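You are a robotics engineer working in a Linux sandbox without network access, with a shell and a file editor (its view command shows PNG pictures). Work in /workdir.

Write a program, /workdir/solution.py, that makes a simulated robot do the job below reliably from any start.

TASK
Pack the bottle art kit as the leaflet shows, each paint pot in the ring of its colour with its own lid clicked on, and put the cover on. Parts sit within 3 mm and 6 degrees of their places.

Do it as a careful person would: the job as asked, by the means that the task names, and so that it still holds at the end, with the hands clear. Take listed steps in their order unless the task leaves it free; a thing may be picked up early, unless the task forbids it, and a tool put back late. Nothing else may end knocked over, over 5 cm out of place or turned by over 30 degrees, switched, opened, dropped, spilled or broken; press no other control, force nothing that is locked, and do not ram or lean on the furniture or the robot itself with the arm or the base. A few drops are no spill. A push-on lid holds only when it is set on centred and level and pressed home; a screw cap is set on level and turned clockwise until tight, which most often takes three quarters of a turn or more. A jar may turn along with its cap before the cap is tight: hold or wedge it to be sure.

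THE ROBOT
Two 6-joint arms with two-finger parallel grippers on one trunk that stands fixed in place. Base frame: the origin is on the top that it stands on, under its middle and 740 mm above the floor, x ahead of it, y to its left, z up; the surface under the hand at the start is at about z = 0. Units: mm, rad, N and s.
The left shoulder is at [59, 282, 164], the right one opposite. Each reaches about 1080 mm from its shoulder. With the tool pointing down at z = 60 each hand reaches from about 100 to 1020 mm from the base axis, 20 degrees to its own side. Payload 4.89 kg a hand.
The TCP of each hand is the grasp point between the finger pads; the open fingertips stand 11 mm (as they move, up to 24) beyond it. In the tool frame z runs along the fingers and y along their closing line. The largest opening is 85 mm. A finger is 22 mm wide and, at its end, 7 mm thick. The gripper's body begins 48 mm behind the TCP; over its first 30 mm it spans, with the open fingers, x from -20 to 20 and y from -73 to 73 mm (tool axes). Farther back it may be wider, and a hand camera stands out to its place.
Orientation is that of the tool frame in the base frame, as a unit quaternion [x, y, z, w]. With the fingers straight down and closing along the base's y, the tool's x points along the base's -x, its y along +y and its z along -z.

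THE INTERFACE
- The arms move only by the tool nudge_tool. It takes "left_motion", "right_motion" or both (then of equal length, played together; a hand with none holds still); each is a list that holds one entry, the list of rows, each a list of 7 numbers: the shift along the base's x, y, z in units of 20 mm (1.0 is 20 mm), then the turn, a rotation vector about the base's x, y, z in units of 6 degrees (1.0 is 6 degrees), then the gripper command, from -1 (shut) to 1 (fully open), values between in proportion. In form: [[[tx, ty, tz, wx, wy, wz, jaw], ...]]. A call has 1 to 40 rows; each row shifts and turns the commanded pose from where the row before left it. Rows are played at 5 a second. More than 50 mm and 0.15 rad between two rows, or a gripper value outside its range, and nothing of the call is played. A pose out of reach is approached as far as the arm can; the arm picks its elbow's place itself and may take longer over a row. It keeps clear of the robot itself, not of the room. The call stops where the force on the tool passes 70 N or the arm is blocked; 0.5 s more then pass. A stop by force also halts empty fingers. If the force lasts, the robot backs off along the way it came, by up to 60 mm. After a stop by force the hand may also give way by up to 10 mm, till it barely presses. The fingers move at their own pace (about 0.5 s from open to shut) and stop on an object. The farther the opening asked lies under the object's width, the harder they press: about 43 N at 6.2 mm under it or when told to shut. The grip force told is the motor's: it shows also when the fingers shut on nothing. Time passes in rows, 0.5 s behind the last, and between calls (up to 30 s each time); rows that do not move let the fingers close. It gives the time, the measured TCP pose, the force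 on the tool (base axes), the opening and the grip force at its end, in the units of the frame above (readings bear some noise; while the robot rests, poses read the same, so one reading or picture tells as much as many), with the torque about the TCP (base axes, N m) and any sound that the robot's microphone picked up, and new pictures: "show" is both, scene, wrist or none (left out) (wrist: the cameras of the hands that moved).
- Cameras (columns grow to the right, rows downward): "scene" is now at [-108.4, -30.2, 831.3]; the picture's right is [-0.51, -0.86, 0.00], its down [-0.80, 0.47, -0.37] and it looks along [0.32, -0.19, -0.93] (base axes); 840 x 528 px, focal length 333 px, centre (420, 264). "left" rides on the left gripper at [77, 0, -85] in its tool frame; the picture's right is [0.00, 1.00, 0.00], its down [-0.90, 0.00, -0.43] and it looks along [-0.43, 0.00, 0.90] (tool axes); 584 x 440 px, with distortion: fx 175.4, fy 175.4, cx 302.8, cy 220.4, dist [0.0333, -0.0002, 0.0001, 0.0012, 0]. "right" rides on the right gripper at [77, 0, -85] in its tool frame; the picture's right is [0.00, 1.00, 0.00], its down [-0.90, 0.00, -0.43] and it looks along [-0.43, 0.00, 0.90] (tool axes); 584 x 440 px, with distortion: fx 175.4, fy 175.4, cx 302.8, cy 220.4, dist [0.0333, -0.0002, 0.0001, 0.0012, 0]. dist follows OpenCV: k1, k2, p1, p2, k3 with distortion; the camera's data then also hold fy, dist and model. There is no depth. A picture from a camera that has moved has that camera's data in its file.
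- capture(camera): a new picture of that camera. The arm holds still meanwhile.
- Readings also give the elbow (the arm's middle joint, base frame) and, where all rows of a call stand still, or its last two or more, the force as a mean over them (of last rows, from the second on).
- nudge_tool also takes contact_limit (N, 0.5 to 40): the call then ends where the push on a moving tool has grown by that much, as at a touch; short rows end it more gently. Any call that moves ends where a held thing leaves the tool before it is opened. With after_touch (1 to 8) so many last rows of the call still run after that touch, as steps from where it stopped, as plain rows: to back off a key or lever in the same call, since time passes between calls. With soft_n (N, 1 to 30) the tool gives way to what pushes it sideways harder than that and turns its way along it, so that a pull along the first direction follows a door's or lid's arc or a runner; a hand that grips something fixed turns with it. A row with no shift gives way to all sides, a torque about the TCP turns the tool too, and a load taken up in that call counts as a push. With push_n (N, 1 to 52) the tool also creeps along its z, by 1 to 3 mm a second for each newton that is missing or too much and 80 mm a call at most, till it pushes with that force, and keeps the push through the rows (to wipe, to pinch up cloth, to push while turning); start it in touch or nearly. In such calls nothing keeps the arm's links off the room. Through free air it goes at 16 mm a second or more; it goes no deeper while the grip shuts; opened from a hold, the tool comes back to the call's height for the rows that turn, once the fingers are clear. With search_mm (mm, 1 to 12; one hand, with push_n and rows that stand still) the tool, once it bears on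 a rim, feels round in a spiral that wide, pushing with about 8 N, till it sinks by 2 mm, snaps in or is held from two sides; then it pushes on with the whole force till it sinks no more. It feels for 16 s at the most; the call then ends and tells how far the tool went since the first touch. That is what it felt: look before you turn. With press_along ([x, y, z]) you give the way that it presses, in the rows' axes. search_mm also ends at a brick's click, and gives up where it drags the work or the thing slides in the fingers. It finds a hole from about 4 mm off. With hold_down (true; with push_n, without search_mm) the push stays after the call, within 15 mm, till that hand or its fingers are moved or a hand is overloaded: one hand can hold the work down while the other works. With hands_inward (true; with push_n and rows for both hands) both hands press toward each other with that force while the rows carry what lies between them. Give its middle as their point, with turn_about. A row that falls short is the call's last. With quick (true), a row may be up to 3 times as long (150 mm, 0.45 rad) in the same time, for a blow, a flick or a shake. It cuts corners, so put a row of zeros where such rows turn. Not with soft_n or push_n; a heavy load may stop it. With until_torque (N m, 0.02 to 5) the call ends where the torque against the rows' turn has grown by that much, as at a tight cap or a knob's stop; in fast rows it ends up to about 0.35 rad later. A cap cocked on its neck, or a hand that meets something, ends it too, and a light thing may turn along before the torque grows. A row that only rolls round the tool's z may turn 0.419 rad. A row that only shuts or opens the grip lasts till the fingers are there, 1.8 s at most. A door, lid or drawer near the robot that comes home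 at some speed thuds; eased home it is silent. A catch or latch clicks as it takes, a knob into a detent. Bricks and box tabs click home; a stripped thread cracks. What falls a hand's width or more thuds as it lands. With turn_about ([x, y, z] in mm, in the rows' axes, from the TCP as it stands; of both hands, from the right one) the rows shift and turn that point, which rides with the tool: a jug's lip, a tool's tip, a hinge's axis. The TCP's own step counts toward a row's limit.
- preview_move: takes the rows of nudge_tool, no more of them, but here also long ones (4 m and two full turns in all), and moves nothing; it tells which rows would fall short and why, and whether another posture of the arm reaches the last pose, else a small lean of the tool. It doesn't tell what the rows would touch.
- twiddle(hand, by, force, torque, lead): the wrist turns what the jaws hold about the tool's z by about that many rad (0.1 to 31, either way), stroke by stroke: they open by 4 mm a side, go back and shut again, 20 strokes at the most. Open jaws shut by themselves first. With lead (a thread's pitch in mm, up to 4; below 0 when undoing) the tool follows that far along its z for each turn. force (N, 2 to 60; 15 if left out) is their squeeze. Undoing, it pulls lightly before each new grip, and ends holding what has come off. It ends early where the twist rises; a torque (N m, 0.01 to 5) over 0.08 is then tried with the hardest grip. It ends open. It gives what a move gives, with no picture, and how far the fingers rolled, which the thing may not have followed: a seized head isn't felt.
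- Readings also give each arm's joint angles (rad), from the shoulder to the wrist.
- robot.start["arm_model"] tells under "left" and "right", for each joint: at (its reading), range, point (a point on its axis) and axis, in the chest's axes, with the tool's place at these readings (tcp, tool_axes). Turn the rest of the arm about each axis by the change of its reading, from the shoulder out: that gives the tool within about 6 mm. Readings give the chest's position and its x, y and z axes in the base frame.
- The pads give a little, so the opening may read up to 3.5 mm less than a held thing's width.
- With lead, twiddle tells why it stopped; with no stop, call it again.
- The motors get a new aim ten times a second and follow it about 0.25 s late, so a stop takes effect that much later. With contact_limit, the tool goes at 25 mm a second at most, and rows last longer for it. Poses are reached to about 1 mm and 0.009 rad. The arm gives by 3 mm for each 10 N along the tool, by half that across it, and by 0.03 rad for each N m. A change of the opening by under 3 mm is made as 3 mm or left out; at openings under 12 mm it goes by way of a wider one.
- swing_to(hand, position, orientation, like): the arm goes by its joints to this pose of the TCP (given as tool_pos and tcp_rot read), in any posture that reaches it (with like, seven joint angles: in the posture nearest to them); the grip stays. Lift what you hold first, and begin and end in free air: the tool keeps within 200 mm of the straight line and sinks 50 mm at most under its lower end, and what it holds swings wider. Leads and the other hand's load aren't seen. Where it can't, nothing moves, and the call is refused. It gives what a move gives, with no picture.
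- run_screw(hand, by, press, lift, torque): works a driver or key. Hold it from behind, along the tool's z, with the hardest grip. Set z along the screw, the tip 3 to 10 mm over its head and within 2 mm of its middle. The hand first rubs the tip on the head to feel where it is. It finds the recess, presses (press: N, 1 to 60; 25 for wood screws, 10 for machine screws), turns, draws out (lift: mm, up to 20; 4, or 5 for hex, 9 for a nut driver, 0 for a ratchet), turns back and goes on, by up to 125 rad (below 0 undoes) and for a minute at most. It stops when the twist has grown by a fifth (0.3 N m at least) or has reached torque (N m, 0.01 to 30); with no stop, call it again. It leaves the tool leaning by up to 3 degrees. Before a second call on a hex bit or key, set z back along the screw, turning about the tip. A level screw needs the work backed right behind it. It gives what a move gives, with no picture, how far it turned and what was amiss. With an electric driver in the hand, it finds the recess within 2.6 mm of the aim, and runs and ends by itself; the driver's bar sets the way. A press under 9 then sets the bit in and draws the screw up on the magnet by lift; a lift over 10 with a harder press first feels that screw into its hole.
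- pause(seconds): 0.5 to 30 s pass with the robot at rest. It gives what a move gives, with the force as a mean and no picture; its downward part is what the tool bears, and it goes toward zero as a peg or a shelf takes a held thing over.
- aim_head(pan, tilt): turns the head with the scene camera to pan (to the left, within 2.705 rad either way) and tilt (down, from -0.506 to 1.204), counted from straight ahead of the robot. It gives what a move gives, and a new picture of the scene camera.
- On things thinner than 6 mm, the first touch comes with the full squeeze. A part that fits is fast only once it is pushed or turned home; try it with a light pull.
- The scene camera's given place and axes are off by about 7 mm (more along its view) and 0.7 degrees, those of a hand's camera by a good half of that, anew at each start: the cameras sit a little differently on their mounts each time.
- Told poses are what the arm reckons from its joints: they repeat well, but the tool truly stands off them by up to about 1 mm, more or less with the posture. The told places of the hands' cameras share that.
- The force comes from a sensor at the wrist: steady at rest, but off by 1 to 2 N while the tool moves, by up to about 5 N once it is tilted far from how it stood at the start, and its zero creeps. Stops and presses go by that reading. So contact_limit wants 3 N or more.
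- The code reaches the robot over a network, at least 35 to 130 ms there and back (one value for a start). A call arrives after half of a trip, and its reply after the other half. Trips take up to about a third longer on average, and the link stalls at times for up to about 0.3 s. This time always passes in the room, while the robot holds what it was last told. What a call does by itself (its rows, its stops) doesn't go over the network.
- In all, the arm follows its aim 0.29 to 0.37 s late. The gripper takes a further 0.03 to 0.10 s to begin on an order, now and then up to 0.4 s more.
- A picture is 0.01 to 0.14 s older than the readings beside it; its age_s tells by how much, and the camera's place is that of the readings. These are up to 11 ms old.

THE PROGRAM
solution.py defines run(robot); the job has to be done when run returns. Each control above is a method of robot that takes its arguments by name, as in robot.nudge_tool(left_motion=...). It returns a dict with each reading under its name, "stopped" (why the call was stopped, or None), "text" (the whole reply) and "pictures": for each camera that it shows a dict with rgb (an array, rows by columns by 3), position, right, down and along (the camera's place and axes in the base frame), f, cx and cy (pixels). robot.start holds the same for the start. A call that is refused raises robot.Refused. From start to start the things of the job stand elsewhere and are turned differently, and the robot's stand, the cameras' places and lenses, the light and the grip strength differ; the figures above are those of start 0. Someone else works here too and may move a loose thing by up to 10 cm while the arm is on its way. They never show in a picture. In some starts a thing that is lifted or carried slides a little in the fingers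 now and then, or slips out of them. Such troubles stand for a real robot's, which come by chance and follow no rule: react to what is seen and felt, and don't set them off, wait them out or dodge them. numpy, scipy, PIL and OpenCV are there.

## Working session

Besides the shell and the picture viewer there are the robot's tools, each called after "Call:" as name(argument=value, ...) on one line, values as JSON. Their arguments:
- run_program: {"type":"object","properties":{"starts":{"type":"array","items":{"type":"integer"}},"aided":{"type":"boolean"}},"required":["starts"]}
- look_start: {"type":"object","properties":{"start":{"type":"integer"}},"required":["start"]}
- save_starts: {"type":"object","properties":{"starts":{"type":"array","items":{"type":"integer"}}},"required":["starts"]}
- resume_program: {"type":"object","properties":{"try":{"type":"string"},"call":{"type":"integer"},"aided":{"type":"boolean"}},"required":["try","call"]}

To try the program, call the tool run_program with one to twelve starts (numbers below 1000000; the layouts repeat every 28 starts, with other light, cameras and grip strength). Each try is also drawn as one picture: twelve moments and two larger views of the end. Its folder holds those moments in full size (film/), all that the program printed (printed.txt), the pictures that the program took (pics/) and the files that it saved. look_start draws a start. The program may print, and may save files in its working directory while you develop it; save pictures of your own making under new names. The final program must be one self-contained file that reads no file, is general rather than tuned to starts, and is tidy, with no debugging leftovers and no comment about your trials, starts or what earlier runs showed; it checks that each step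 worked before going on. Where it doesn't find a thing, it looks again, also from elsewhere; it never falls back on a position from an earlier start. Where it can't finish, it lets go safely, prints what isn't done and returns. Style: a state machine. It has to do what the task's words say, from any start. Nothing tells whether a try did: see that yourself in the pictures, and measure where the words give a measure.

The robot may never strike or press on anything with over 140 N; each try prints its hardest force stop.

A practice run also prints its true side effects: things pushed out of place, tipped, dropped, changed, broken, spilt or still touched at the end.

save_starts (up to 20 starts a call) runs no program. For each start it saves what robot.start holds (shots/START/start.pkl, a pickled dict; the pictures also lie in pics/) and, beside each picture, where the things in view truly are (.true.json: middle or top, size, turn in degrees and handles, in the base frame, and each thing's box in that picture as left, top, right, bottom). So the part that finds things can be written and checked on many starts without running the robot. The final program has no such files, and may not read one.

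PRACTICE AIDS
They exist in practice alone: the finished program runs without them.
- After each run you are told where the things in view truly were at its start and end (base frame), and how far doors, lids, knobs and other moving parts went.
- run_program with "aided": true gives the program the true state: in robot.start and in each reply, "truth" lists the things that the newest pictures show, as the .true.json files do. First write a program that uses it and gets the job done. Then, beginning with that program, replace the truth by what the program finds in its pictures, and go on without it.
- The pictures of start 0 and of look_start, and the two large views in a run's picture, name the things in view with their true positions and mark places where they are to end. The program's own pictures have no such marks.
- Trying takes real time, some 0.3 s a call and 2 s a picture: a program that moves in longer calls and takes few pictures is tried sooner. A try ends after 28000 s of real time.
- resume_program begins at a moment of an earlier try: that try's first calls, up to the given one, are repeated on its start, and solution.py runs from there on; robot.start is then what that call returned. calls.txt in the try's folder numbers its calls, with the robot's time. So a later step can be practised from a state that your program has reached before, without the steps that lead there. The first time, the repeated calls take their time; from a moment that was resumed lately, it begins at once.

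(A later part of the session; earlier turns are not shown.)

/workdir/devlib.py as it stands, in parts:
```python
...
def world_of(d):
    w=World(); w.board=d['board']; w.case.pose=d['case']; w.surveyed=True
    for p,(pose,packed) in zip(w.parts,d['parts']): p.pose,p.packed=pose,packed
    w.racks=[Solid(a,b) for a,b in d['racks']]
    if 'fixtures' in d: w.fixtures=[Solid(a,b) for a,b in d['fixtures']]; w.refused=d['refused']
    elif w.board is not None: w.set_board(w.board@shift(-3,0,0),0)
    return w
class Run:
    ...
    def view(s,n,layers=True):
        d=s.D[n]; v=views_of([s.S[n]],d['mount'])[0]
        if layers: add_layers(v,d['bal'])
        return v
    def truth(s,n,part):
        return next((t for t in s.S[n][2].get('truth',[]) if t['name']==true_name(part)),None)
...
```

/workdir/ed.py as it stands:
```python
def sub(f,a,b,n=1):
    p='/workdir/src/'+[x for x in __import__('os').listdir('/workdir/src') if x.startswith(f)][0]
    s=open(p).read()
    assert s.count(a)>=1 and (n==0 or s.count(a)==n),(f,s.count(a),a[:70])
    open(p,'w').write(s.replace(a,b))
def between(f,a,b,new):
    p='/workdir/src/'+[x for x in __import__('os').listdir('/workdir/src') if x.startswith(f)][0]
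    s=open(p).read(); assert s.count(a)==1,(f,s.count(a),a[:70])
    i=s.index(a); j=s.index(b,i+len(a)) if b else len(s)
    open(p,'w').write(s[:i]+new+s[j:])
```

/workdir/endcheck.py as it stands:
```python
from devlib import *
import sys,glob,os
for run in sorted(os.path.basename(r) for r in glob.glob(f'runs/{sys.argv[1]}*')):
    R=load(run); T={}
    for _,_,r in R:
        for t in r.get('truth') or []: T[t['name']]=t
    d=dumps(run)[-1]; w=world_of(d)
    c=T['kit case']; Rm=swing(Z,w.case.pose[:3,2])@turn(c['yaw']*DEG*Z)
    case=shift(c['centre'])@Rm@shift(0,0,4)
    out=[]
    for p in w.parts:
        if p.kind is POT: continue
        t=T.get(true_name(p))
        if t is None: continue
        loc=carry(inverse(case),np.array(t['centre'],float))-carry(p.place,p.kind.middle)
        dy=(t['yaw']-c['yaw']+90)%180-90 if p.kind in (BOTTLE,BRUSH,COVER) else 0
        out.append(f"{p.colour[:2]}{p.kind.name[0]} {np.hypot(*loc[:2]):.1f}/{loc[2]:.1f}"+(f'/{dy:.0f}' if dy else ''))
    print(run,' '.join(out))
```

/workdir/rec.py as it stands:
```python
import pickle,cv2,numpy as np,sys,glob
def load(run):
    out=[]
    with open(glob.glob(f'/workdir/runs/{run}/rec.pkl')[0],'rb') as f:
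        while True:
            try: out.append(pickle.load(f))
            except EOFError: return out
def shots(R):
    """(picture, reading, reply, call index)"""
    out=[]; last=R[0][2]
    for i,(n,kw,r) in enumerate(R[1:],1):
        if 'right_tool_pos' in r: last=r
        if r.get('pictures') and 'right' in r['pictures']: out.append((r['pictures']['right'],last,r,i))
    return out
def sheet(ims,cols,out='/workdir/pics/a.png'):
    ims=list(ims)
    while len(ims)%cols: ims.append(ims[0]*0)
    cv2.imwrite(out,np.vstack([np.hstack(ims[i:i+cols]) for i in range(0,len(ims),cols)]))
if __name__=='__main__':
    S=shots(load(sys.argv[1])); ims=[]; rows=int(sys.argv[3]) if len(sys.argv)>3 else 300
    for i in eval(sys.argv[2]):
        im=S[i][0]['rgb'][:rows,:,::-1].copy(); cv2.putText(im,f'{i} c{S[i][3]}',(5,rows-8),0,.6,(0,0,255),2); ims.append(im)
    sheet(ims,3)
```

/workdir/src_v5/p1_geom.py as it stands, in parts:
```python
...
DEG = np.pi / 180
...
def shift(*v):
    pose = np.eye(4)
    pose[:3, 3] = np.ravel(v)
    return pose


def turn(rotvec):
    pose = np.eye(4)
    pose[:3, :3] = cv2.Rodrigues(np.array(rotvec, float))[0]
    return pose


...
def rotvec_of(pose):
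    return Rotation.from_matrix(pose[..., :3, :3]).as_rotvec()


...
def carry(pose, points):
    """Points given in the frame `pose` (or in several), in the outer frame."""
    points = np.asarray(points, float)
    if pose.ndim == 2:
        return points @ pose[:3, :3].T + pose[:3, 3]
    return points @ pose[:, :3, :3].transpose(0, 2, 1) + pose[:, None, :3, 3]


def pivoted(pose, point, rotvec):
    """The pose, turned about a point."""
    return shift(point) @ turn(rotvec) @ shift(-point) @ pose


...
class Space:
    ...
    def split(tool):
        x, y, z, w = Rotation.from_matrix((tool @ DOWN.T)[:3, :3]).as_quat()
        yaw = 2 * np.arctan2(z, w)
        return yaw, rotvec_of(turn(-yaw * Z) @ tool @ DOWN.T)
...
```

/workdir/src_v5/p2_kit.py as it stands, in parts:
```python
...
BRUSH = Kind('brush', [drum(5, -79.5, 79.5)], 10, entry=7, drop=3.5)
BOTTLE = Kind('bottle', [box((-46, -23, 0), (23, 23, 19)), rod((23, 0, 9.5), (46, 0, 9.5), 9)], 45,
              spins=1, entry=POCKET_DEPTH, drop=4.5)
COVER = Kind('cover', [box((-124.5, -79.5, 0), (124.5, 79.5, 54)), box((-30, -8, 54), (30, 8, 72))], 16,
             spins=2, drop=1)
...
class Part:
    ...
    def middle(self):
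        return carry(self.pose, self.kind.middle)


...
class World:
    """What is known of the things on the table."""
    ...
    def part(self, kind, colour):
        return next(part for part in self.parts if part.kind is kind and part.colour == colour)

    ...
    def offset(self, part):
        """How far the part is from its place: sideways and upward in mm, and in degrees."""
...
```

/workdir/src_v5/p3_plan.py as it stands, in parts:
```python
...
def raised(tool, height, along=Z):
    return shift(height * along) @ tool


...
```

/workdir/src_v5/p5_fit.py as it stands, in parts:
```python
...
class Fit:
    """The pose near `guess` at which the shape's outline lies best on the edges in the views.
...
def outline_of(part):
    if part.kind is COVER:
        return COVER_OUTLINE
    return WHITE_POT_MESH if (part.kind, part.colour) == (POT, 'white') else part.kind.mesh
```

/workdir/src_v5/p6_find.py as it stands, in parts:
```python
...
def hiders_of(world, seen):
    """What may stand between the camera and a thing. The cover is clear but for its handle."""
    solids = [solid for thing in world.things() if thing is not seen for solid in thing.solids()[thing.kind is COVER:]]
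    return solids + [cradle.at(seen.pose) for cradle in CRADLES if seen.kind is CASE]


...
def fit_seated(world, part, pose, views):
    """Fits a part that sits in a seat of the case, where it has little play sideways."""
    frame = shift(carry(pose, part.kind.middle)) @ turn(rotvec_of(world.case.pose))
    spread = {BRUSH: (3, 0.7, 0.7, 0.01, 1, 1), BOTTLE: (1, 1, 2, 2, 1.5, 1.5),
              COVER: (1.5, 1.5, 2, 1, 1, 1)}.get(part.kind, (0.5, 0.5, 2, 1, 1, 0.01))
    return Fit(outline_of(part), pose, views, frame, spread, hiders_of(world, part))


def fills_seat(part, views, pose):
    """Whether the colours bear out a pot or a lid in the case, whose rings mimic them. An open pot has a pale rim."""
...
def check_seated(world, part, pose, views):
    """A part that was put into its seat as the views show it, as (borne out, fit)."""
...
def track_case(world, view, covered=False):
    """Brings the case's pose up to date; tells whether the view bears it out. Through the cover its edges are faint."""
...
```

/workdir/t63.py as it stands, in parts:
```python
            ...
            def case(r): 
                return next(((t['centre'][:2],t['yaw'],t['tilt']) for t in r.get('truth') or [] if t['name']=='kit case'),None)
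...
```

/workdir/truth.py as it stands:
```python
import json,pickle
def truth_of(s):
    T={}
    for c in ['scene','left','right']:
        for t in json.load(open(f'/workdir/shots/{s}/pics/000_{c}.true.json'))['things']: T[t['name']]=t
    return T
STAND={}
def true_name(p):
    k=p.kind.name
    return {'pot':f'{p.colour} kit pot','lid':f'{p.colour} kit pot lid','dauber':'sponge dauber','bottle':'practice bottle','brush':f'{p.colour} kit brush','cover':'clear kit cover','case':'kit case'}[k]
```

```bash
cd /workdir && python3 endcheck.py 037; for s in 175 177; do echo == $s; awk '/CHOOSE clear cover/{f=1} f' runs/037_start$s/log.txt | grep -v "CHOOSE .* lid\|audit .* lid\|^  held\|^  case" | cut -c1-190; done
```

```text
037_start171 grl 0.4/-0.4 yel 1.9/0.2 bll 1.8/0.8 rel 2.0/1.0 spd 0.4/-0.7 whb 1.3/-0.8/-1 pub 1.4/-0.6 orb 1.1/-0.6 clc 1.1/-0.0
037_start172 grl 0.9/-0.2 yel 1.3/-0.0 bll 0.1/0.1 whl 0.9/-0.1 rel 0.1/0.0 spd 0.0/-0.1 whb 1.0/0.3 pub 1.0/-0.8 orb 0.1/-0.8 clc 0.1/-0.0
037_start173 grl 1.1/-0.5 yel 1.1/-0.6 bll 1.5/-0.7 rel 179.2/-32.9 spd 158.1/-8.9 whb 229.6/-14.2/88 pub 273.1/-16.3 orb 264.1/-16.1 clc 391.9/-9.0/-82
037_start175 grl 1.7/-0.4 yel 1.7/-2.0 bll 0.6/-3.6 rel 1.2/-3.6 spd 0.4/1.5 whb 3.8/4.8/-7 pub 0.5/-0.5/1 orb 1.5/-0.6 clc 1.0/-0.0/1
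037_start176 grl 1.0/-0.3 yel 0.0/-0.2 bll 0.0/-0.2 rel 0.0/-0.1 spd 1.0/-0.1 whb 1.0/0.3/1 pub 0.0/-0.7 orb 0.0/-0.7 clc 1.0/0.0
037_start177 grl 1.0/-0.3 yel 1.0/-0.3 bll 1.0/-0.3 rel 1.0/-0.3 spd 0.0/-0.0 whb 0.0/0.4 pub 0.0/-0.6 orb 4.0/-0.7/1 clc 1.0/-0.0
== 175
CHOOSE clear cover 538 971 [381.61, -7.26, 10.3]
  audit sponge dauber 0.93 28.67 [-0.06, -0.09, -0.14, -0.01, 0.02, -0.0]
  audit white bottle 0.97 143.47 [-0.47, 0.12, 0.64, 0.09, -0.07, -0.15]
  audit purple brush 0.95 230.34 [0.34, 0.46, -0.5, -0.0, -0.59, 0.17]
  audit orange brush 1.0 218.73 [-0.25, 0.21, -0.13, -0.0, 0.17, 0.42]
CHOOSE sponge dauber 542 974 [0.11, -0.14, 0.14]
CHOOSE white bottle 542 974 [0.41, 0.64, 0.23]
CHOOSE purple brush 542 974 [0.31, -0.5, 0.77]
CHOOSE orange brush 542 974 [0.35, -0.13, 0.57]
CHOOSE clear cover 542 974 [381.42, -8.33, 10.16]
  plan clear cover cost 0.19 lean [0.0] open 34 spot None
  look 544 True 0.97 105.75 [0.59, 0.08, 0.07] [463.23, -410.96, 45.44] T[463, -411, 45] y-10 t0
  hold 0.91 70.12 [0.51, 0.07, 0.18, 0.02, -0.02, -0.04]
  grip 547 16.1 [-0.13, -0.55, -0.38] [0.4, -0.1, 0.2]
DROPPED 550 clear cover [-56.96, 52.77, 117.79]
SETBACK 550 test drop of the clear cover 
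LOST clear cover
found clear cover 0.84 0.79 [233.13, -210.46, 64.18] tilt 11.13 False T[233, -210, 64] y-176 t11
CHOOSE clear cover 559 1000 [77.03, 9.68, 11.58]
  plan clear cover cost 1.52 lean [11.13] open 34 spot [0.0, 0.0, 1.0, 465.82, -453.32, 9.09]
  look 561 True 0.98 106.93 [-0.55, -0.35, 0.12] [232.44, -210.66, 64.33] T[233, -210, 64] y-176 t11
  hold 0.9 71.78 [-0.05, 0.1, 0.09, -0.01, -0.01, -0.07]
  grip 564 16.1 [0.54, -0.32, -0.29] [0.6, 0.0, 0.6]
  load 567 [469.95, -453.98, 85.59] T[471, -454, 85] y-177 t10 off [416.61, 31.9, 9.51]
  load 569 [465.78, -453.22, 84.74] T[466, -453, 84] y-177 t1 off [413.19, 31.04, 3.37]
  call 570 [469.3, -453.2, 92.7] F [0.5, 0.7, -1.5] w 16.1 stopped in row 16 (right hand): the force on the tool changed by as much as was asked; the []
  check 573 True 0.81 101.94 [1.5, -2.51, -0.01, 0.0, 0.0, -1.19] [416.24, -8.61, 2.39] T[468, -454, 43] y-177 t3 T[182, -153, 26] y-180 t0
CHOOSE clear cover 573 1033 [416.24, -8.61, 2.39]
  audit sponge dauber 0.92 27.95 [-0.09, 0.0, 0.11, 0.02, 0.04, -0.0]
  audit white bottle 0.45 115.88 [-0.69, -0.24, -2.18, -0.54, 0.03, -1.21]
  audit purple brush 0.95 233.46 [0.05, 0.23, -0.29, -0.0, -0.28, 0.13]
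  audit orange brush 1.0 224.42 [0.0, 0.09, -0.05, 0.0, -0.03, -0.08]
CHOOSE sponge dauber 577 1037 [0.17, 0.11, 0.12]
CHOOSE white bottle 577 1037 [1.03, -2.18, 1.54]
CHOOSE purple brush 577 1037 [0.55, -0.29, 0.96]
CHOOSE orange brush 577 1037 [0.31, -0.05, 0.54]
CHOOSE clear cover 577 1037 [416.43, -7.85, 2.5]
  plan clear cover cost 0.25 lean [0.0] open 34 spot None
  look 579 True 0.71 105.68 [0.09, 0.06, 0.05] [467.42, -455.77, 45.13] T[468, -454, 43] y-177 t3
  hold 0.58 70.39 [-0.04, 0.01, 0.09, -0.04, -0.03, 0.03]
  grip 582 16.4 [-0.32, -0.08, 0.53] [-1.4, -0.9, 1.4]
  load 585 [181.53, -154.13, 93.94] T[181, -155, 92] y0 t3 off [0.75, 39.11, 1.03]
  load 587 [182.56, -153.47, 71.34] T[182, -155, 69] y0 t2 off [1.77, 16.76, 1.45]
  call 588 [180.1, -152.6, 104.4] F [0.4, 0.4, -1.1] w 16.1 stopped in row 17 (right hand): the force on the tool changed by as much as was asked; the []
  load 589 [180.48, -152.45, 57.64] T[180, -153, 55] y1 t2 off [0.64, 3.1, 1.18]
  INSERT clear cover 0 drop 0.0 force [0.4, 0.4, -1.1] [0.64, 3.1, 1.18]
  check 592 True 0.89 105.06 [-0.58, -0.6, 0.03, 0.01, -0.58, 0.07] [0.83, 0.03, 0.59] T[182, -153, 54] y1 t0 T[182, -153, 26] y-180 t0
CHOOSE clear cover 592 1062 [0.83, 0.03, 0.59]
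== 177
CHOOSE clear cover 520 900 [451.37, -11.27, 67.76]
  audit sponge dauber 0.96 69.82 [-0.36, -0.4, 0.88, -0.03, 0.04, -0.0]
  audit white bottle 0.94 204.8 [-0.15, -0.43, 1.44, 0.54, -0.41, 0.29]
  audit purple brush 0.96 219.07 [0.16, 0.15, -0.68, -0.0, 0.16, 0.25]
  audit orange brush 0.99 212.17 [0.81, 0.1, -0.08, -0.0, -0.19, 0.07]
CHOOSE sponge dauber 524 904 [0.39, 0.88, 0.06]
CHOOSE white bottle 524 904 [0.73, 1.44, 0.8]
CHOOSE purple brush 524 904 [0.88, -0.68, 0.25]
CHOOSE orange brush 524 904 [0.89, -0.08, 0.36]
CHOOSE clear cover 524 904 [451.7, -7.12, 67.57]
  plan clear cover cost 0.31 lean [2.59] open 34 spot None
  look 526 True 0.94 105.84 [0.67, 0.04, -0.07] [480.51, -473.34, 43.1] T[480, -473, 42] y-158 t3
  hold 0.78 72.14 [-0.18, 0.05, 0.14, 0.07, 0.24, -0.02]
  grip 529 15.9 [-0.77, 1.26, 0.1] [-1.0, -0.1, 0.6]
DROPPED 532 clear cover [75.3, 42.55, 118.27]
SETBACK 532 test drop of the clear cover 
LOST clear cover
found clear cover 0.81 0.81 [303.29, -151.02, 69.25] tilt 9.46 False T[303, -151, 69] y-91 t10
CHOOSE clear cover 541 928 [84.34, 15.78, 8.97]
  plan clear cover cost 0.38 lean [9.46] open 34 spot [0.0, 0.0, 1.0, 415.14, -483.64, 9.08]
  look 543 True 0.95 106.1 [-0.36, -0.43, 0.04] [303.17, -151.28, 69.3] T[303, -151, 69] y-91 t10
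  hold 0.88 66.02 [-0.08, 0.06, 0.04, 0.01, 0.06, 0.1]
  grip 546 15.9 [0.56, -0.31, 0.39] [-1.4, 0.7, 2.3]
  load 549 [415.05, -484.23, 84.74] T[415, -484, 84] y-91 t0 off [434.59, 34.38, 0.82]
  call 550 [415.3, -484.3, 92.2] F [-0.6, -0.2, -1.6] w 15.9 stopped in row 17 (right hand): the force on the tool changed by as much as was asked; the []
  check 553 True 0.98 105.11 [0.23, 0.13, 0.19, 0.0, 0.0, 0.12] [434.37, -5.09, 0.77] T[415, -484, 45] y-91 t0 T[262, -77, 26] y-90 t0
CHOOSE clear cover 553 957 [434.37, -5.09, 0.77]
  audit sponge dauber 0.91 68.79 [-0.07, -0.15, 0.63, -0.06, 0.12, -0.0]
  audit white bottle 0.97 197.59 [-0.2, -0.35, -0.05, -0.24, 0.15, -0.18]
  audit purple brush 0.97 217.72 [-0.29, 0.15, -0.61, 0.0, -0.47, 0.17]
  audit orange brush 0.83 219.98 [-0.68, 0.53, 0.37, -0.0, 0.4, 0.44]
CHOOSE sponge dauber 557 962 [0.55, 0.63, 0.18]
CHOOSE white bottle 557 962 [0.83, -0.05, 0.47]
CHOOSE purple brush 557 962 [0.55, -0.61, 0.75]
CHOOSE orange brush 557 962 [0.4, 0.37, 0.96]
CHOOSE clear cover 557 962 [434.5, -13.33, 1.0]
  plan clear cover cost 0.22 lean [0.0] open 34 spot None
  look 559 True 0.98 106.07 [0.02, 0.04, 0.19] [415.39, -483.46, 45.46] T[415, -484, 45] y-91 t0
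  hold 0.93 71.85 [-0.03, 0.07, 0.09, 0.0, -0.0, 0.1]
  grip 562 15.9 [-0.07, -0.01, -0.3] [0.2, 0.3, 0.4]
  load 565 [261.96, -76.06, 94.38] T[262, -76, 94] y-90 t0 off [1.61, 39.84, 0.65]
  load 567 [263.18, -76.86, 70.58] T[263, -77, 70] y-90 t1 off [0.64, 16.34, 0.66]
  call 568 [262.3, -77.1, 101.1] F [0.2, -0.2, -1.8] w 15.9 stopped in row 15 (right hand): the force on the tool changed by as much as was asked; the []
  load 569 [261.97, -77.33, 55.18] T[262, -78, 55] y-90 t1 off [0.65, 1.11, 0.56]
  INSERT clear cover 0 drop 0.0 force [0.2, -0.2, -1.8] [0.65, 1.11, 0.56]
  check 572 True 0.94 105.16 [0.17, -0.78, 0.4, 0.16, -0.12, -0.03] [0.8, 0.4, 0.2] T[262, -78, 54] y-90 t0 T[262, -77, 26] y-90 t0
CHOOSE clear cover 572 987 [0.8, 0.4, 0.2]
```

```bash
cd /workdir && cat > e.py <<'EOF'
from ed import *
between('p6','def fit_seated(world, part, pose, views):','def fills_seat(','''def fit_seated(world, part, pose, views):
    """Fits a part that sits in a seat of the case. A brush may have slid along its cradles, the bottle ridden up."""
    frame = shift(carry(pose, part.kind.middle)) @ turn(rotvec_of(world.case.pose))
    spread = {BRUSH: (3, 0.7, 0.7, 0.01, 1, 1), BOTTLE: (1, 1, 2, 2, 1.5, 1.5),
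              COVER: (1.5, 1.5, 2, 1, 1, 1)}.get(part.kind, (0.5, 0.5, 2, 1, 1, 0.01))
    shape, hiders = outline_of(part), hiders_of(world, part)
    fit, others = Fit(shape, pose, views, frame, spread, hiders), []
    if part.kind is BRUSH:
        others = [Fit(shape, raised(pose, along, frame[:3, 0]), views, frame, spread, hiders)
                  for along in (4, -4, 8, -8, 12, -12)]
    elif part.kind is BOTTLE:
        others = [Fit(shape, pivoted(pose, frame[:3, 3], angle * DEG * Z), views, frame, (3, 3, 3, 5, 5, 4), hiders,
                      (6, 5, 4, 3, 2, 1.5, 1.5)) for angle in (0, 7, -7)]
    return max([fit] + others, key=lambda each: each.support + (each is fit) * (0.03 + 0.1 * (part.kind is BOTTLE)))


''')
EOF
python3 e.py && cat > t65.py <<'EOF'
from devlib import *
import sys
for run in sorted(os.path.basename(r) for p in sys.argv[1:] for r in glob.glob(f'/workdir/runs/{p}*')):
    R=Run(run); ns=sorted(R.D); out=[]
    jobs=[]
    for i,n in enumerate(ns[:-1]):
        d=R.D[n]
        if d['state']=='check' and d['part'] is not None and World().parts[d['part']].kind in (BRUSH,BOTTLE): jobs.append(('c',[n],[d['part']],ns[i+1]))
        if d['state']=='look_from' and R.D[ns[i+1]]['state']!='look_from' and all(p for _,p in d['parts'][:-1]) and R.D[ns[i-2]]['state']!='look_from': jobs.append(('a',ns[i-1:i+1] if R.D[ns[i-1]]['state']=='look_from' else [n],[13,14,15],ns[i+1]))
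    for tag,vs,parts,nxt in jobs:
        w=world_of(R.D[vs[-1]]); V=[R.view(n) for n in vs]
        for v in V: track_case(w,v)
        for k in parts:
            p=w.parts[k]
            if w.offset(p)[0]>8: continue
            ok,fit=check_seated(w,p,p.pose,V); t=next(filter(None,(R.truth(n,p) for n in vs)),None)
            old=p.pose; p.pose=fit.pose; off=np.array(w.offset(p)); err=(p.middle()-t['centre']) if t else np.zeros(3); p.pose=old
            out.append(f"{tag}{p.colour[0]} {fit.support:.2f} {off[0]:.1f}/{off[1]:.1f}/{off[2]:.0f} e{np.hypot(*err[:2]):.1f}"+(' <<<' if off[0]>2.2 or off[2]>3 or not ok or off[1]>2.2 else ''))
    print(run[2:3],run[9:],' | '.join(out),flush=True)
EOF
(python3 t65.py 037 035 > a.txt & python3 t65.py 036 034 > b.txt; wait); cat a.txt b.txt | cut -c1-260
```

```text
5 151 cw 0.94 0.7/1.3/1 e0.4 | cp 0.95 0.8/-0.1/1 e0.6 | co 1.00 0.6/-0.2/1 e0.5 | aw 0.89 0.6/1.0/1 e1.1 | ap 0.88 0.4/-0.7/1 e1.6 | ao 0.95 0.2/-0.2/1 e0.8
5 152 cw 0.91 0.3/1.1/0 e1.1 | cp 0.97 0.6/-0.5/0 e1.1 | co 0.89 0.1/0.8/0 e0.4 | aw 0.93 0.5/1.3/1 e1.3 | ap 0.93 0.1/-0.5/0 e1.2 | ao 0.94 0.5/-0.2/0 e0.4
5 157 cw 0.90 0.7/1.0/1 e1.0 | cp 0.96 0.8/-1.1/1 e0.2 | co 0.92 0.5/-0.6/0 e0.6 | aw 0.95 0.9/-0.9/2 e1.1 | ap 0.88 0.5/-0.5/1 e1.1 | ao 0.94 0.4/-0.2/1 e1.0
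5 158 cw 0.89 0.8/0.9/0 e1.5 | cp 1.00 0.4/-0.1/1 e0.5 | co 1.00 0.4/-0.2/0 e0.9 | aw 0.94 0.5/1.6/0 e1.0 | ap 0.99 0.9/-0.5/1 e1.1 | ao 0.99 0.4/-0.2/1 e0.7
5 159 cw 0.91 0.6/1.1/1 e0.2 | cp 0.96 0.5/-0.5/1 e0.6 | co 1.00 0.1/-0.6/0 e1.6 | aw 0.93 0.9/1.9/1 e0.6 | ap 0.86 0.1/-0.8/1 e1.1 | ao 0.99 0.5/-0.2/1 e1.2
5 160 cw 0.97 0.5/1.2/1 e0.4 | cp 0.98 0.6/-0.2/0 e1.1 | co 0.99 0.5/0.0/0 e0.3
5 161 cw 0.92 0.5/1.0/1 e0.2 | cp 0.95 0.4/-0.4/0 e0.3 | co 0.96 0.2/-0.3/0 e0.7 | aw 0.98 0.2/1.4/1 e0.6 | ap 0.96 0.4/-0.2/0 e0.4 | ao 0.98 0.5/-0.1/1 e0.5
5 162 cw 0.93 0.3/1.4/1 e1.0 | cp 0.91 0.8/-0.0/1 e0.5 | co 0.92 0.7/-0.3/0 e0.5 | aw 0.96 0.5/1.3/1 e1.1 | ap 0.93 0.4/-0.1/0 e0.7 | ao 0.98 0.7/0.1/0 e0.4 | aw 0.94 1.6/1.4/1 e0.7 | ap 0.82 1.2/-0.4/0 e0.4 | ao 0.88 0.5/-0.5/0 e0.9
7 171 cw 0.91 1.0/1.3/0 e1.8 | cp 0.97 0.1/-1.2/0 e0.8 | co 0.95 0.3/-0.6/0 e0.5 | aw 0.93 0.3/-0.7/2 e1.0 | ap 0.74 0.3/-0.4/1 e1.3 | ao 0.95 0.4/-0.4/1 e0.8
7 172 cw 0.96 0.5/1.2/0 e0.5 | cp 0.97 0.4/-0.4/1 e0.4 | co 0.96 0.9/0.1/0 e0.9 | aw 0.94 0.9/0.5/1 e0.9 | ap 0.98 0.6/-0.7/0 e0.8 | ao 0.99 1.1/-0.4/0 e1.0
7 173 
7 175 cw 0.97 0.2/0.9/0 e0.2 | cp 0.99 0.3/-0.0/1 e0.3 | co 1.00 0.4/-0.4/0 e0.7 | aw 0.97 0.4/0.6/0 e0.6 | ap 0.95 0.3/-0.5/1 e0.6 | ao 1.00 0.3/-0.1/1 e0.3 | aw 0.45 1.0/-2.2/2 e7.8 | ap 0.95 0.6/-0.3/1 e0.6 | ao 1.00 0.3/-0.1/1 e1.1
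7 176 cw 0.94 0.4/0.9/1 e0.7 | cp 0.96 0.4/-0.7/1 e0.2 | co 0.99 0.3/-0.3/0 e0.3 | aw 0.94 0.7/-0.4/2 e0.7 | ap 0.99 0.5/-0.6/1 e0.2 | ao 0.96 0.4/-0.1/1 e0.3
7 177 cw 0.91 0.9/1.0/0 e1.5 | cp 0.98 0.7/-0.6/0 e0.7 | co 0.99 0.3/-0.3/1 e0.5 | aw 0.94 0.7/1.4/1 e1.2 | ap 0.96 0.9/-0.7/0 e0.6 | ao 0.99 0.9/-0.1/0 e0.8 | aw 0.97 0.8/-0.0/0 e1.1 | ap 0.97 0.6/-0.6/1 e0.5 | ao 1.00 2.7/-0.3/1 e1.3 <<<
4 150 cw 0.91 0.7/0.9/1 e1.5 | cp 0.91 0.4/-0.3/1 e0.5 | co 0.96 1.0/0.2/0 e1.9 | aw 0.91 0.4/1.8/0 e0.3 | ap 0.83 0.3/-0.7/0 e0.7 | ao 1.00 0.5/-0.3/0 e1.1
4 151 cw 0.94 0.6/1.1/0 e0.6 | cp 0.92 0.6/-0.4/1 e0.6 | co 1.00 1.0/-0.1/0 e0.3 | aw 0.96 1.4/0.9/1 e1.5 | ap 0.84 0.4/-0.6/1 e1.4 | ao 0.98 0.6/-0.5/0 e0.4
4 152 cw 0.92 0.4/1.0/1 e0.8 | cp 0.98 0.4/-0.5/1 e0.6 | co 0.90 0.3/0.2/1 e0.6 | aw 0.93 0.5/1.3/1 e1.0 | ap 0.93 0.7/-0.7/0 e0.8 | ao 0.92 0.5/0.0/0 e0.5
4 153 cw 0.89 0.8/0.6/0 e1.4 | cp 0.96 1.2/-0.4/1 e0.7 | co 0.99 0.7/-0.2/0 e0.4 | aw 0.94 0.3/1.9/1 e1.3 | ap 0.96 1.1/-0.4/0 e0.0 | ao 0.94 0.1/0.1/0 e0.2
4 154 cw 0.98 1.4/1.2/1 e0.9 | cp 0.98 0.3/-0.9/0 e0.5 | co 0.99 0.4/-0.4/0 e0.1 | aw 0.96 1.7/0.8/1 e1.2 | ap 0.99 0.8/-0.1/0 e1.2 | ao 1.00 0.5/-0.2/0 e0.6
4 155 cw 0.90 0.6/0.6/1 e1.7 | cp 0.94 1.0/-0.1/1 e1.6 | co 0.99 0.6/-0.5/0 e0.4 | aw 0.94 0.4/-0.4/1 e1.2 | ap 0.97 0.2/-0.8/0 e1.0 | ao 0.97 0.7/-0.4/1 e0.4
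4 156 cw 0.93 0.8/0.6/1 e0.7 | cp 0.90 0.5/-0.1/0 e1.2 | co 0.92 0.1/-0.1/1 e0.8 | aw 0.93 0.1/-0.4/1 e0.6 | ap 0.91 0.2/-0.6/0 e0.3 | ao 1.00 0.4/-0.4/1 e0.7
4 157 cw 0.81 1.4/0.7/1 e0.9 | cp 0.96 0.6/-1.2/1 e0.9 | co 0.98 0.4/-0.9/0 e0.5 | aw 0.87 1.0/0.1/2 e0.8 | ap 0.87 0.3/-0.3/0 e0.9 | ao 0.91 0.2/-0.3/1 e0.6
6 162 cw 0.95 0.7/1.2/1 e0.7 | cp 0.94 1.1/-0.1/0 e1.0 | co 0.94 0.8/0.5/0 e0.4 | aw 0.88 0.3/-1.2/1 e1.1 | ap 0.79 1.8/-0.5/1 e0.9 | ao 0.89 0.8/-0.4/1 e0.2
6 163 cw 0.97 0.5/1.2/1 e0.8 | cp 1.00 0.8/0.1/0 e0.1 | co 0.97 0.5/0.7/0 e0.5 | aw 0.97 0.8/0.6/2 e1.1 | ap 0.87 0.9/-0.2/1 e0.6 | ao 0.99 0.6/-0.4/0 e0.2
6 169 cw 0.85 0.7/1.0/1 e1.8 | cp 1.00 0.3/-0.2/1 e0.8 | co 0.96 0.4/-0.5/1 e0.3 | aw 0.87 0.1/1.4/1 e0.7 | ap 0.98 0.0/-0.4/0 e0.1 | ao 0.97 0.3/0.0/0 e0.5
6 170 cw 0.92 0.0/0.6/0 e1.3 | cp 0.99 0.8/-0.3/0 e0.8 | co 0.96 0.2/-0.3/1 e0.5 | aw 0.95 0.3/-0.7/1 e0.7 | ap 0.95 0.3/-0.6/1 e1.7 | ao 0.99 0.3/-0.3/1 e0.9
6 174 cw 0.94 0.3/0.8/0 e0.6 | cp 0.88 0.5/0.0/1 e0.7 | co 1.00 0.4/0.2/0 e0.6 | aw 0.98 0.3/0.8/1 e0.1 | ap 0.93 0.7/-0.1/0 e0.1 | ao 0.99 0.8/-0.3/0 e0.4
6 179 cw 0.93 0.6/1.1/0 e1.2 | cp 0.95 0.6/-0.3/0 e1.5 | co 1.00 0.4/-0.2/1 e0.5 | aw 0.98 1.0/0.6/1 e1.9 | ap 0.92 0.8/-1.1/0 e1.6 | ao 1.00 0.2/-0.6/1 e0.6
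6 182 cw 0.93 0.5/1.2/1 e0.8 | cp 0.89 1.4/0.1/1 e0.2 | co 1.00 0.5/-0.4/0 e0.4 | aw 0.93 0.9/0.9/1 e1.2 | ap 0.75 1.6/-0.2/0 e0.7 | ao 0.98 0.4/-0.0/1 e0.3
6 190 cw 0.91 0.1/1.5/1 e0.8 | cp 0.89 0.3/-0.1/0 e0.4 | co 0.98 0.4/0.3/0 e0.5 | aw 0.88 0.3/2.0/2 e1.2 | ap 0.69 0.6/-0.3/1 e0.3 | ao 0.87 1.0/-0.2/1 e0.9
```

```bash
cd /workdir && python3 - <<'EOF'
import glob,re,collections,numpy as np
S=collections.defaultdict(list)
for f in sorted(glob.glob('runs/0[23]*/log.txt')):
    if f<'runs/027': continue
    cur=None; placed=False
    for l in open(f):
        m=re.match(r'  plan (\w+ \w+) .*spot (\S+)',l)
        if m: cur=m.group(1).split()[1]; placed=m.group(2)=='None'
        m=re.match(r'  audit \w+ (\w+) ([\d.]+)',l)
        if m: S['audit '+m.group(1)].append((float(m.group(2)),f[5:17]))
        m=re.match(r'  check \d+ \w+ ([\d.]+)',l)
        if m and placed: S['check '+cur].append((float(m.group(1)),f[5:17]))
for k,v in sorted(S.items()):
    v.sort(); print(k,len(v),'median',v[len(v)//2][0],[(a,b.replace('_start',':')) for a,b in v[:6]])
EOF
```

```text
audit bottle 76 median 0.95 [(0.45, '037:175'), (0.85, '033:144'), (0.87, '031:128'), (0.87, '034:157'), (0.87, '036:169'), (0.88, '036:162')]
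audit brush 152 median 0.96 [(0.69, '036:190'), (0.74, '037:171'), (0.75, '036:182'), (0.77, '030:123'), (0.78, '035:162'), (0.79, '032:143')]
audit dauber 76 median 0.94 [(0.43, '027:43/'), (0.43, '035:162'), (0.5, '027:43/'), (0.82, '033:144'), (0.83, '034:150'), (0.84, '034:151')]
audit lid 456 median 0.75 [(0.29, '028:60/'), (0.34, '032:142'), (0.37, '037:171'), (0.45, '035:151'), (0.45, '035:162'), (0.47, '032:140')]
check bottle 68 median 0.93 [(0.81, '034:157'), (0.85, '036:169'), (0.87, '031:128'), (0.88, '028:58/'), (0.89, '029:69/'), (0.89, '033:149')]
check brush 140 median 0.96 [(0.89, '029:65/'), (0.89, '032:137'), (0.89, '035:157'), (0.89, '036:182'), (0.9, '028:60/'), (0.9, '028:61/')]
check cover 65 median 0.93 [(0.85, '030:124'), (0.86, '037:171'), (0.87, '034:157'), (0.88, '028:63/'), (0.88, '032:140'), (0.88, '033:144')]
check dauber 71 median 0.97 [(0.81, '034:150'), (0.83, '033:145'), (0.88, '028:62/'), (0.92, '036:182'), (0.93, '030:125'), (0.94, '028:61/')]
check lid 472 median 0.76 [(0.28, '028:60/'), (0.3, '028:60/'), (0.4, '036:190'), (0.51, '034:150'), (0.52, '035:157'), (0.53, '036:190')]
check pot 482 median 0.84 [(0.44, '035:159'), (0.46, '029:64/'), (0.46, '032:143'), (0.5, '027:53/'), (0.5, '030:124'), (0.5, '033:144')]
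```

```bash
cd /workdir && ls && grep -n "def fit_seated" -A45 src/p6_find.py && grep -n "def check_seated" -A40 src/*.py
```

```text
a.txt
b.txt
b_drop.py
b_survey.py
body.py
bott0.pkl
bott1.pkl
build.py
cal
dev_rec.py
devlib.py
e.py
ed.py
endcheck.py
fix5.pkl
hold0.pkl
hold1.pkl
knocks.py
met1.py
met2.py
mont.py
mounts.pkl
ortho.py
par.sh
pics
prevdata.pkl
rec.py
runs
selffit.pkl
setb.sh
shots
show.py
sl_0_0.15.txt
sl_14_2.txt
sl_1_0.3.txt
sl_1_0.3_0_0.004_0.2.txt
sl_1_0.6.txt
sl_1_0.6_0.06_0.006_0.15.txt
sl_2_0.3.txt
sl_2_0.3_0.06_0.006_0.17.txt
sl_2_0.5.txt
sl_2_0.5_0.04_0.004_0.15.txt
sl_3_0.3.txt
sl_3_0.3_0.04_0.004_0.15.txt
sl_3_0.3_0.04_0.007_0.15.txt
sl_4_0.4.txt
sl_4_0.4_0.06_0.006_0.15.txt
sl_9_9.txt
slides0.pkl
slides0_old.pkl
slides1.pkl
slides1_old.pkl
solution.py
src
src_v1
src_v2
src_v3
src_v4
src_v5
start0
t10.py
t11.py
t12.py
t13.py
t14.py
t15.py
t16.py
t17.py
t18.py
t19.py
t2.py
t20.py
t21.py
t22.py
t23.py
t24.py
t25.py
t26.py
t27.py
t28.py
t29.py
t3.py
t30.py
t31.py
t32.py
t33.py
t34.py
t35.py
t36.py
t37.py
t38.py
t39.py
t4.py
t40.py
t41.py
t42.py
t43.py
t44.py
t45.py
t46.py
t47.py
t48.sh
t49.py
t5.py
t50.py
t51.py
t52.py
t53.py
t54.py
t55.py
t56.py
t57.py
t58.py
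t59.py
t6.py
t60.py
t61.py
t62.py
t63.py
t64.py
t65.py
t7.py
t8.py
t9.py
t_fitself.py
t_fitself2.py
t_fitself3.py
t_hold.py
t_kin.py
t_plan.py
t_prev.py
t_short.py
t_slide.py
tab.py
top0.pkl
top1.pkl
truth.py
vis0.py
wrap.py
xlib.py
327:def fit_seated(world, part, pose, views):
328-    """Fits a part that sits in a seat of the case. A brush may have slid along its cradles, the bottle ridden up."""
329-    frame = shift(carry(pose, part.kind.middle)) @ turn(rotvec_of(world.case.pose))
330-    spread = {BRUSH: (3, 0.7, 0.7, 0.01, 1, 1), BOTTLE: (1, 1, 2, 2, 1.5, 1.5),
331-              COVER: (1.5, 1.5, 2, 1, 1, 1)}.get(part.kind, (0.5, 0.5, 2, 1, 1, 0.01))
332-    shape, hiders = outline_of(part), hiders_of(world, part)
333-    fit, others = Fit(shape, pose, views, frame, spread, hiders), []
334-    if part.kind is BRUSH:
335-        others = [Fit(shape, raised(pose, along, frame[:3, 0]), views, frame, spread, hiders)
336-                  for along in (4, -4, 8, -8, 12, -12)]
337-    elif part.kind is BOTTLE:
338-        others = [Fit(shape, pivoted(pose, frame[:3, 3], angle * DEG * Z), views, frame, (3, 3, 3, 5, 5, 4), hiders,
339-                      (6, 5, 4, 3, 2, 1.5, 1.5)) for angle in (0, 7, -7)]
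340-    return max([fit] + others, key=lambda each: each.support + (each is fit) * (0.03 + 0.1 * (part.kind is BOTTLE)))
341-
342-
343-def fills_seat(part, views, pose):
344-    """Whether the colours bear out a pot or a lid in the case, whose rings mimic them. An open pot has a pale rim."""
345-    pot = pose @ shift(0, 0, -LID_SEAT * (part.kind is LID))
346-    rim, mouth = carry(pot, circle(11, 30, 24)), carry(pot, np.vstack([circle(radius, 30, 12) for radius in (3, 6, 8)]))
347-    own = np.mean([view.lookup(view.layers[part.colour], view.project(mouth)) for view in views])
348-    palest = [[np.median(view.lookup(view.image, view.project(points)).min(1)) + 5 for points in (rim, mouth)]
349-              for view in views]
350-    is_open = np.median([a / b for a, b in palest]) > 1.3
351-    return (own > 0.35 or part.colour == 'black') and (is_open == (part.kind is POT) or part.colour == 'white')
352-
353-
354-def check_seated(world, part, pose, views):
355-    """A part that was put into its seat as the views show it, as (borne out, fit)."""
356-    fit = fit_seated(world, part, pose, views)
357-    if part.kind not in (POT, LID):
358-        return fit.support > 0.45, fit
359-    shown = best_views(world, part, views, carry(pose, (0, 0, part.kind.skin[:, 2].max())))
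360-    return not shown or fills_seat(part, shown, fit.pose), fit
361-
362-
363-def seats(world, part):
364-    """The seats of the case in which the part may have come to sit."""
365-    if part.kind is POT:
366-        return [world.case.pose @ shift(*well, -WELL_DEPTH)
367-                for colour, well in WELLS.items() if not world.part(POT, colour).packed]
368-    return [world.case.pose @ part.place] if part.kind is not LID or world.part(POT, part.colour).packed else []
369-
370-
371-# A pose at which a part may be: how well the colours and the edges bear it out, and whether it is a seat of the case.
372-Offer = namedtuple('Offer', 'colour support part pose seated')
src/p6_find.py:354:def check_seated(world, part, pose, views):
src/p6_find.py-355-    """A part that was put into its seat as the views show it, as (borne out, fit)."""
src/p6_find.py-356-    fit = fit_seated(world, part, pose, views)
src/p6_find.py-357-    if part.kind not in (POT, LID):
src/p6_find.py-358-        return fit.support > 0.45, fit
src/p6_find.py-359-    shown = best_views(world, part, views, carry(pose, (0, 0, part.kind.skin[:, 2].max())))
src/p6_find.py-360-    return not shown or fills_seat(part, shown, fit.pose), fit
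src/p6_find.py-361-
src/p6_find.py-362-
src/p6_find.py-363-def seats(world, part):
src/p6_find.py-364-    """The seats of the case in which the part may have come to sit."""
src/p6_find.py-365-    if part.kind is POT:
src/p6_find.py-366-        return [world.case.pose @ shift(*well, -WELL_DEPTH)
src/p6_find.py-367-                for colour, well in WELLS.items() if not world.part(POT, colour).packed]
src/p6_find.py-368-    return [world.case.pose @ part.place] if part.kind is not LID or world.part(POT, part.colour).packed else []
src/p6_find.py-369-
src/p6_find.py-370-
src/p6_find.py-371-# A pose at which a part may be: how well the colours and the edges bear it out, and whether it is a seat of the case.
src/p6_find.py-372-Offer = namedtuple('Offer', 'colour support part pose seated')
src/p6_find.py-373-
src/p6_find.py-374-
src/p6_find.py-375-def loose_offers(world, part, views):
src/p6_find.py-376-    found = candidates(world, part, views, (0, -RACK_HEIGHT) if part.kind is BRUSH else (0,))
src/p6_find.py-377-    found = found[:24 if part.colour == 'white' else 8]
src/p6_find.py-378-    fits = [(fit_resting(world, part, pose, shown), shown, 0.0) for _, pose, shown in found]
src/p6_find.py-379-    if part.missed_at:
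src/p6_find.py-380-        fits += [(fit, shown, 0.08) for fit, shown in tumbled_fits(world, part, views)]
src/p6_find.py-381-    for fit, shown, handicap in fits:
src/p6_find.py-382-        pose = fit.pose
src/p6_find.py-383-        if part.kind is BRUSH:
src/p6_find.py-384-            pose = max(pose, pose @ HANDLE_REVERSED, key=lambda way: sum(head_contrast(way, view) for view in shown))
src/p6_find.py-385-        doubts = sum(np.linalg.norm(carry(pose, part.kind.middle) - place) < 10 for place in part.missed_at)
src/p6_find.py-386-        yield Offer(colour_score(part, shown, pose), fit.support - handicap - 0.1 * min(doubts, 2), part, pose, False)
src/p6_find.py-387-
src/p6_find.py-388-
src/p6_find.py-389-def seated_offers(world, part, views):
src/p6_find.py-390-    for seat in seats(world, part):
src/p6_find.py-391-        shown = best_views(world, part, views, carry(seat, part.kind.middle) + 10 * Z)
src/p6_find.py-392-        if shown:
src/p6_find.py-393-            fit = fit_seated(world, part, seat, shown)
src/p6_find.py-394-            if part.kind is POT or part.kind is LID and part.colour != 'white':
```

```bash
cd /workdir && cat > e.py <<'EOF'
from ed import *
between('p6','def fit_seated(world','def fills_seat(','''def fit_seated(world, part, pose, views):
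    """Fits a part that sits in a seat of the case. A brush may have slid along its cradles."""
    frame = shift(carry(pose, part.kind.middle)) @ turn(rotvec_of(world.case.pose))
    spread = {BRUSH: (3, 0.7, 0.7, 0.01, 1, 1), BOTTLE: (1, 1, 2, 2, 1.5, 1.5),
              COVER: (1.5, 1.5, 2, 1, 1, 1)}.get(part.kind, (0.5, 0.5, 2, 1, 1, 0.01))
    shape, hiders = outline_of(part), hiders_of(world, part)
    fits = [Fit(shape, raised(pose, along, frame[:3, 0]), views, frame, spread, hiders)
            for along in ((0, 4, -4, 8, -8, 12, -12) if part.kind is BRUSH else (0,))]
    return max(fits, key=lambda fit: fit.support + 0.03 * (fit is fits[0]))


''')
sub('p6',"return fit.support > 0.45, fit","return fit.support > 0.6, fit")
EOF
cat ed.py; python3 e.py; sed -n 320,362p src/p6_find.py; python3 wrap.py; grep -n "check_seated" src/*.py
```

```text
def sub(f,a,b,n=1):
    p='/workdir/src/'+[x for x in __import__('os').listdir('/workdir/src') if x.startswith(f)][0]
    s=open(p).read()
    assert s.count(a)>=1 and (n==0 or s.count(a)==n),(f,s.count(a),a[:70])
    open(p,'w').write(s.replace(a,b))
def between(f,a,b,new):
    p='/workdir/src/'+[x for x in __import__('os').listdir('/workdir/src') if x.startswith(f)][0]
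    s=open(p).read(); assert s.count(a)==1,(f,s.count(a),a[:70])
    i=s.index(a); j=s.index(b,i+len(a)) if b else len(s)
    open(p,'w').write(s[:i]+new+s[j:])

def floats(world, part, pose):
    """Whether the part, at this pose, would have nothing to lie on."""
    skin = carry(pose, np.vstack([solid.skin(6) for solid in part.kind.solids]))
    return min(solid.distance(skin).min() for solid in world.space(part).loose) > 3.5


def fit_seated(world, part, pose, views):
    """Fits a part that sits in a seat of the case. A brush may have slid along its cradles."""
    frame = shift(carry(pose, part.kind.middle)) @ turn(rotvec_of(world.case.pose))
    spread = {BRUSH: (3, 0.7, 0.7, 0.01, 1, 1), BOTTLE: (1, 1, 2, 2, 1.5, 1.5),
              COVER: (1.5, 1.5, 2, 1, 1, 1)}.get(part.kind, (0.5, 0.5, 2, 1, 1, 0.01))
    shape, hiders = outline_of(part), hiders_of(world, part)
    fits = [Fit(shape, raised(pose, along, frame[:3, 0]), views, frame, spread, hiders)
            for along in ((0, 4, -4, 8, -8, 12, -12) if part.kind is BRUSH else (0,))]
    return max(fits, key=lambda fit: fit.support + 0.03 * (fit is fits[0]))


def fills_seat(part, views, pose):
    """Whether the colours bear out a pot or a lid in the case, whose rings mimic them. An open pot has a pale rim."""
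    pot = pose @ shift(0, 0, -LID_SEAT * (part.kind is LID))
    rim, mouth = carry(pot, circle(11, 30, 24)), carry(pot, np.vstack([circle(radius, 30, 12) for radius in (3, 6, 8)]))
    own = np.mean([view.lookup(view.layers[part.colour], view.project(mouth)) for view in views])
    palest = [[np.median(view.lookup(view.image, view.project(points)).min(1)) + 5 for points in (rim, mouth)]
              for view in views]
    is_open = np.median([a / b for a, b in palest]) > 1.3
    return (own > 0.35 or part.colour == 'black') and (is_open == (part.kind is POT) or part.colour == 'white')


def check_seated(world, part, pose, views):
    """A part that was put into its seat as the views show it, as (borne out, fit)."""
    fit = fit_seated(world, part, pose, views)
    if part.kind not in (POT, LID):
        return fit.support > 0.6, fit
    shown = best_views(world, part, views, carry(pose, (0, 0, part.kind.skin[:, 2].max())))
    return not shown or fills_seat(part, shown, fit.pose), fit


def seats(world, part):
    """The seats of the case in which the part may have come to sit."""
    if part.kind is POT:
        return [world.case.pose @ shift(*well, -WELL_DEPTH)
                for colour, well in WELLS.items() if not world.part(POT, colour).packed]
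src/p6_find.py:349:def check_seated(world, part, pose, views):
src/p7_job.py:254:                borne_out, fit = check_seated(world, part, part.pose, views)
src/p7_job.py:456:            borne_out, fit = check_seated(world, part, world.case.pose @ in_case, [view])
```

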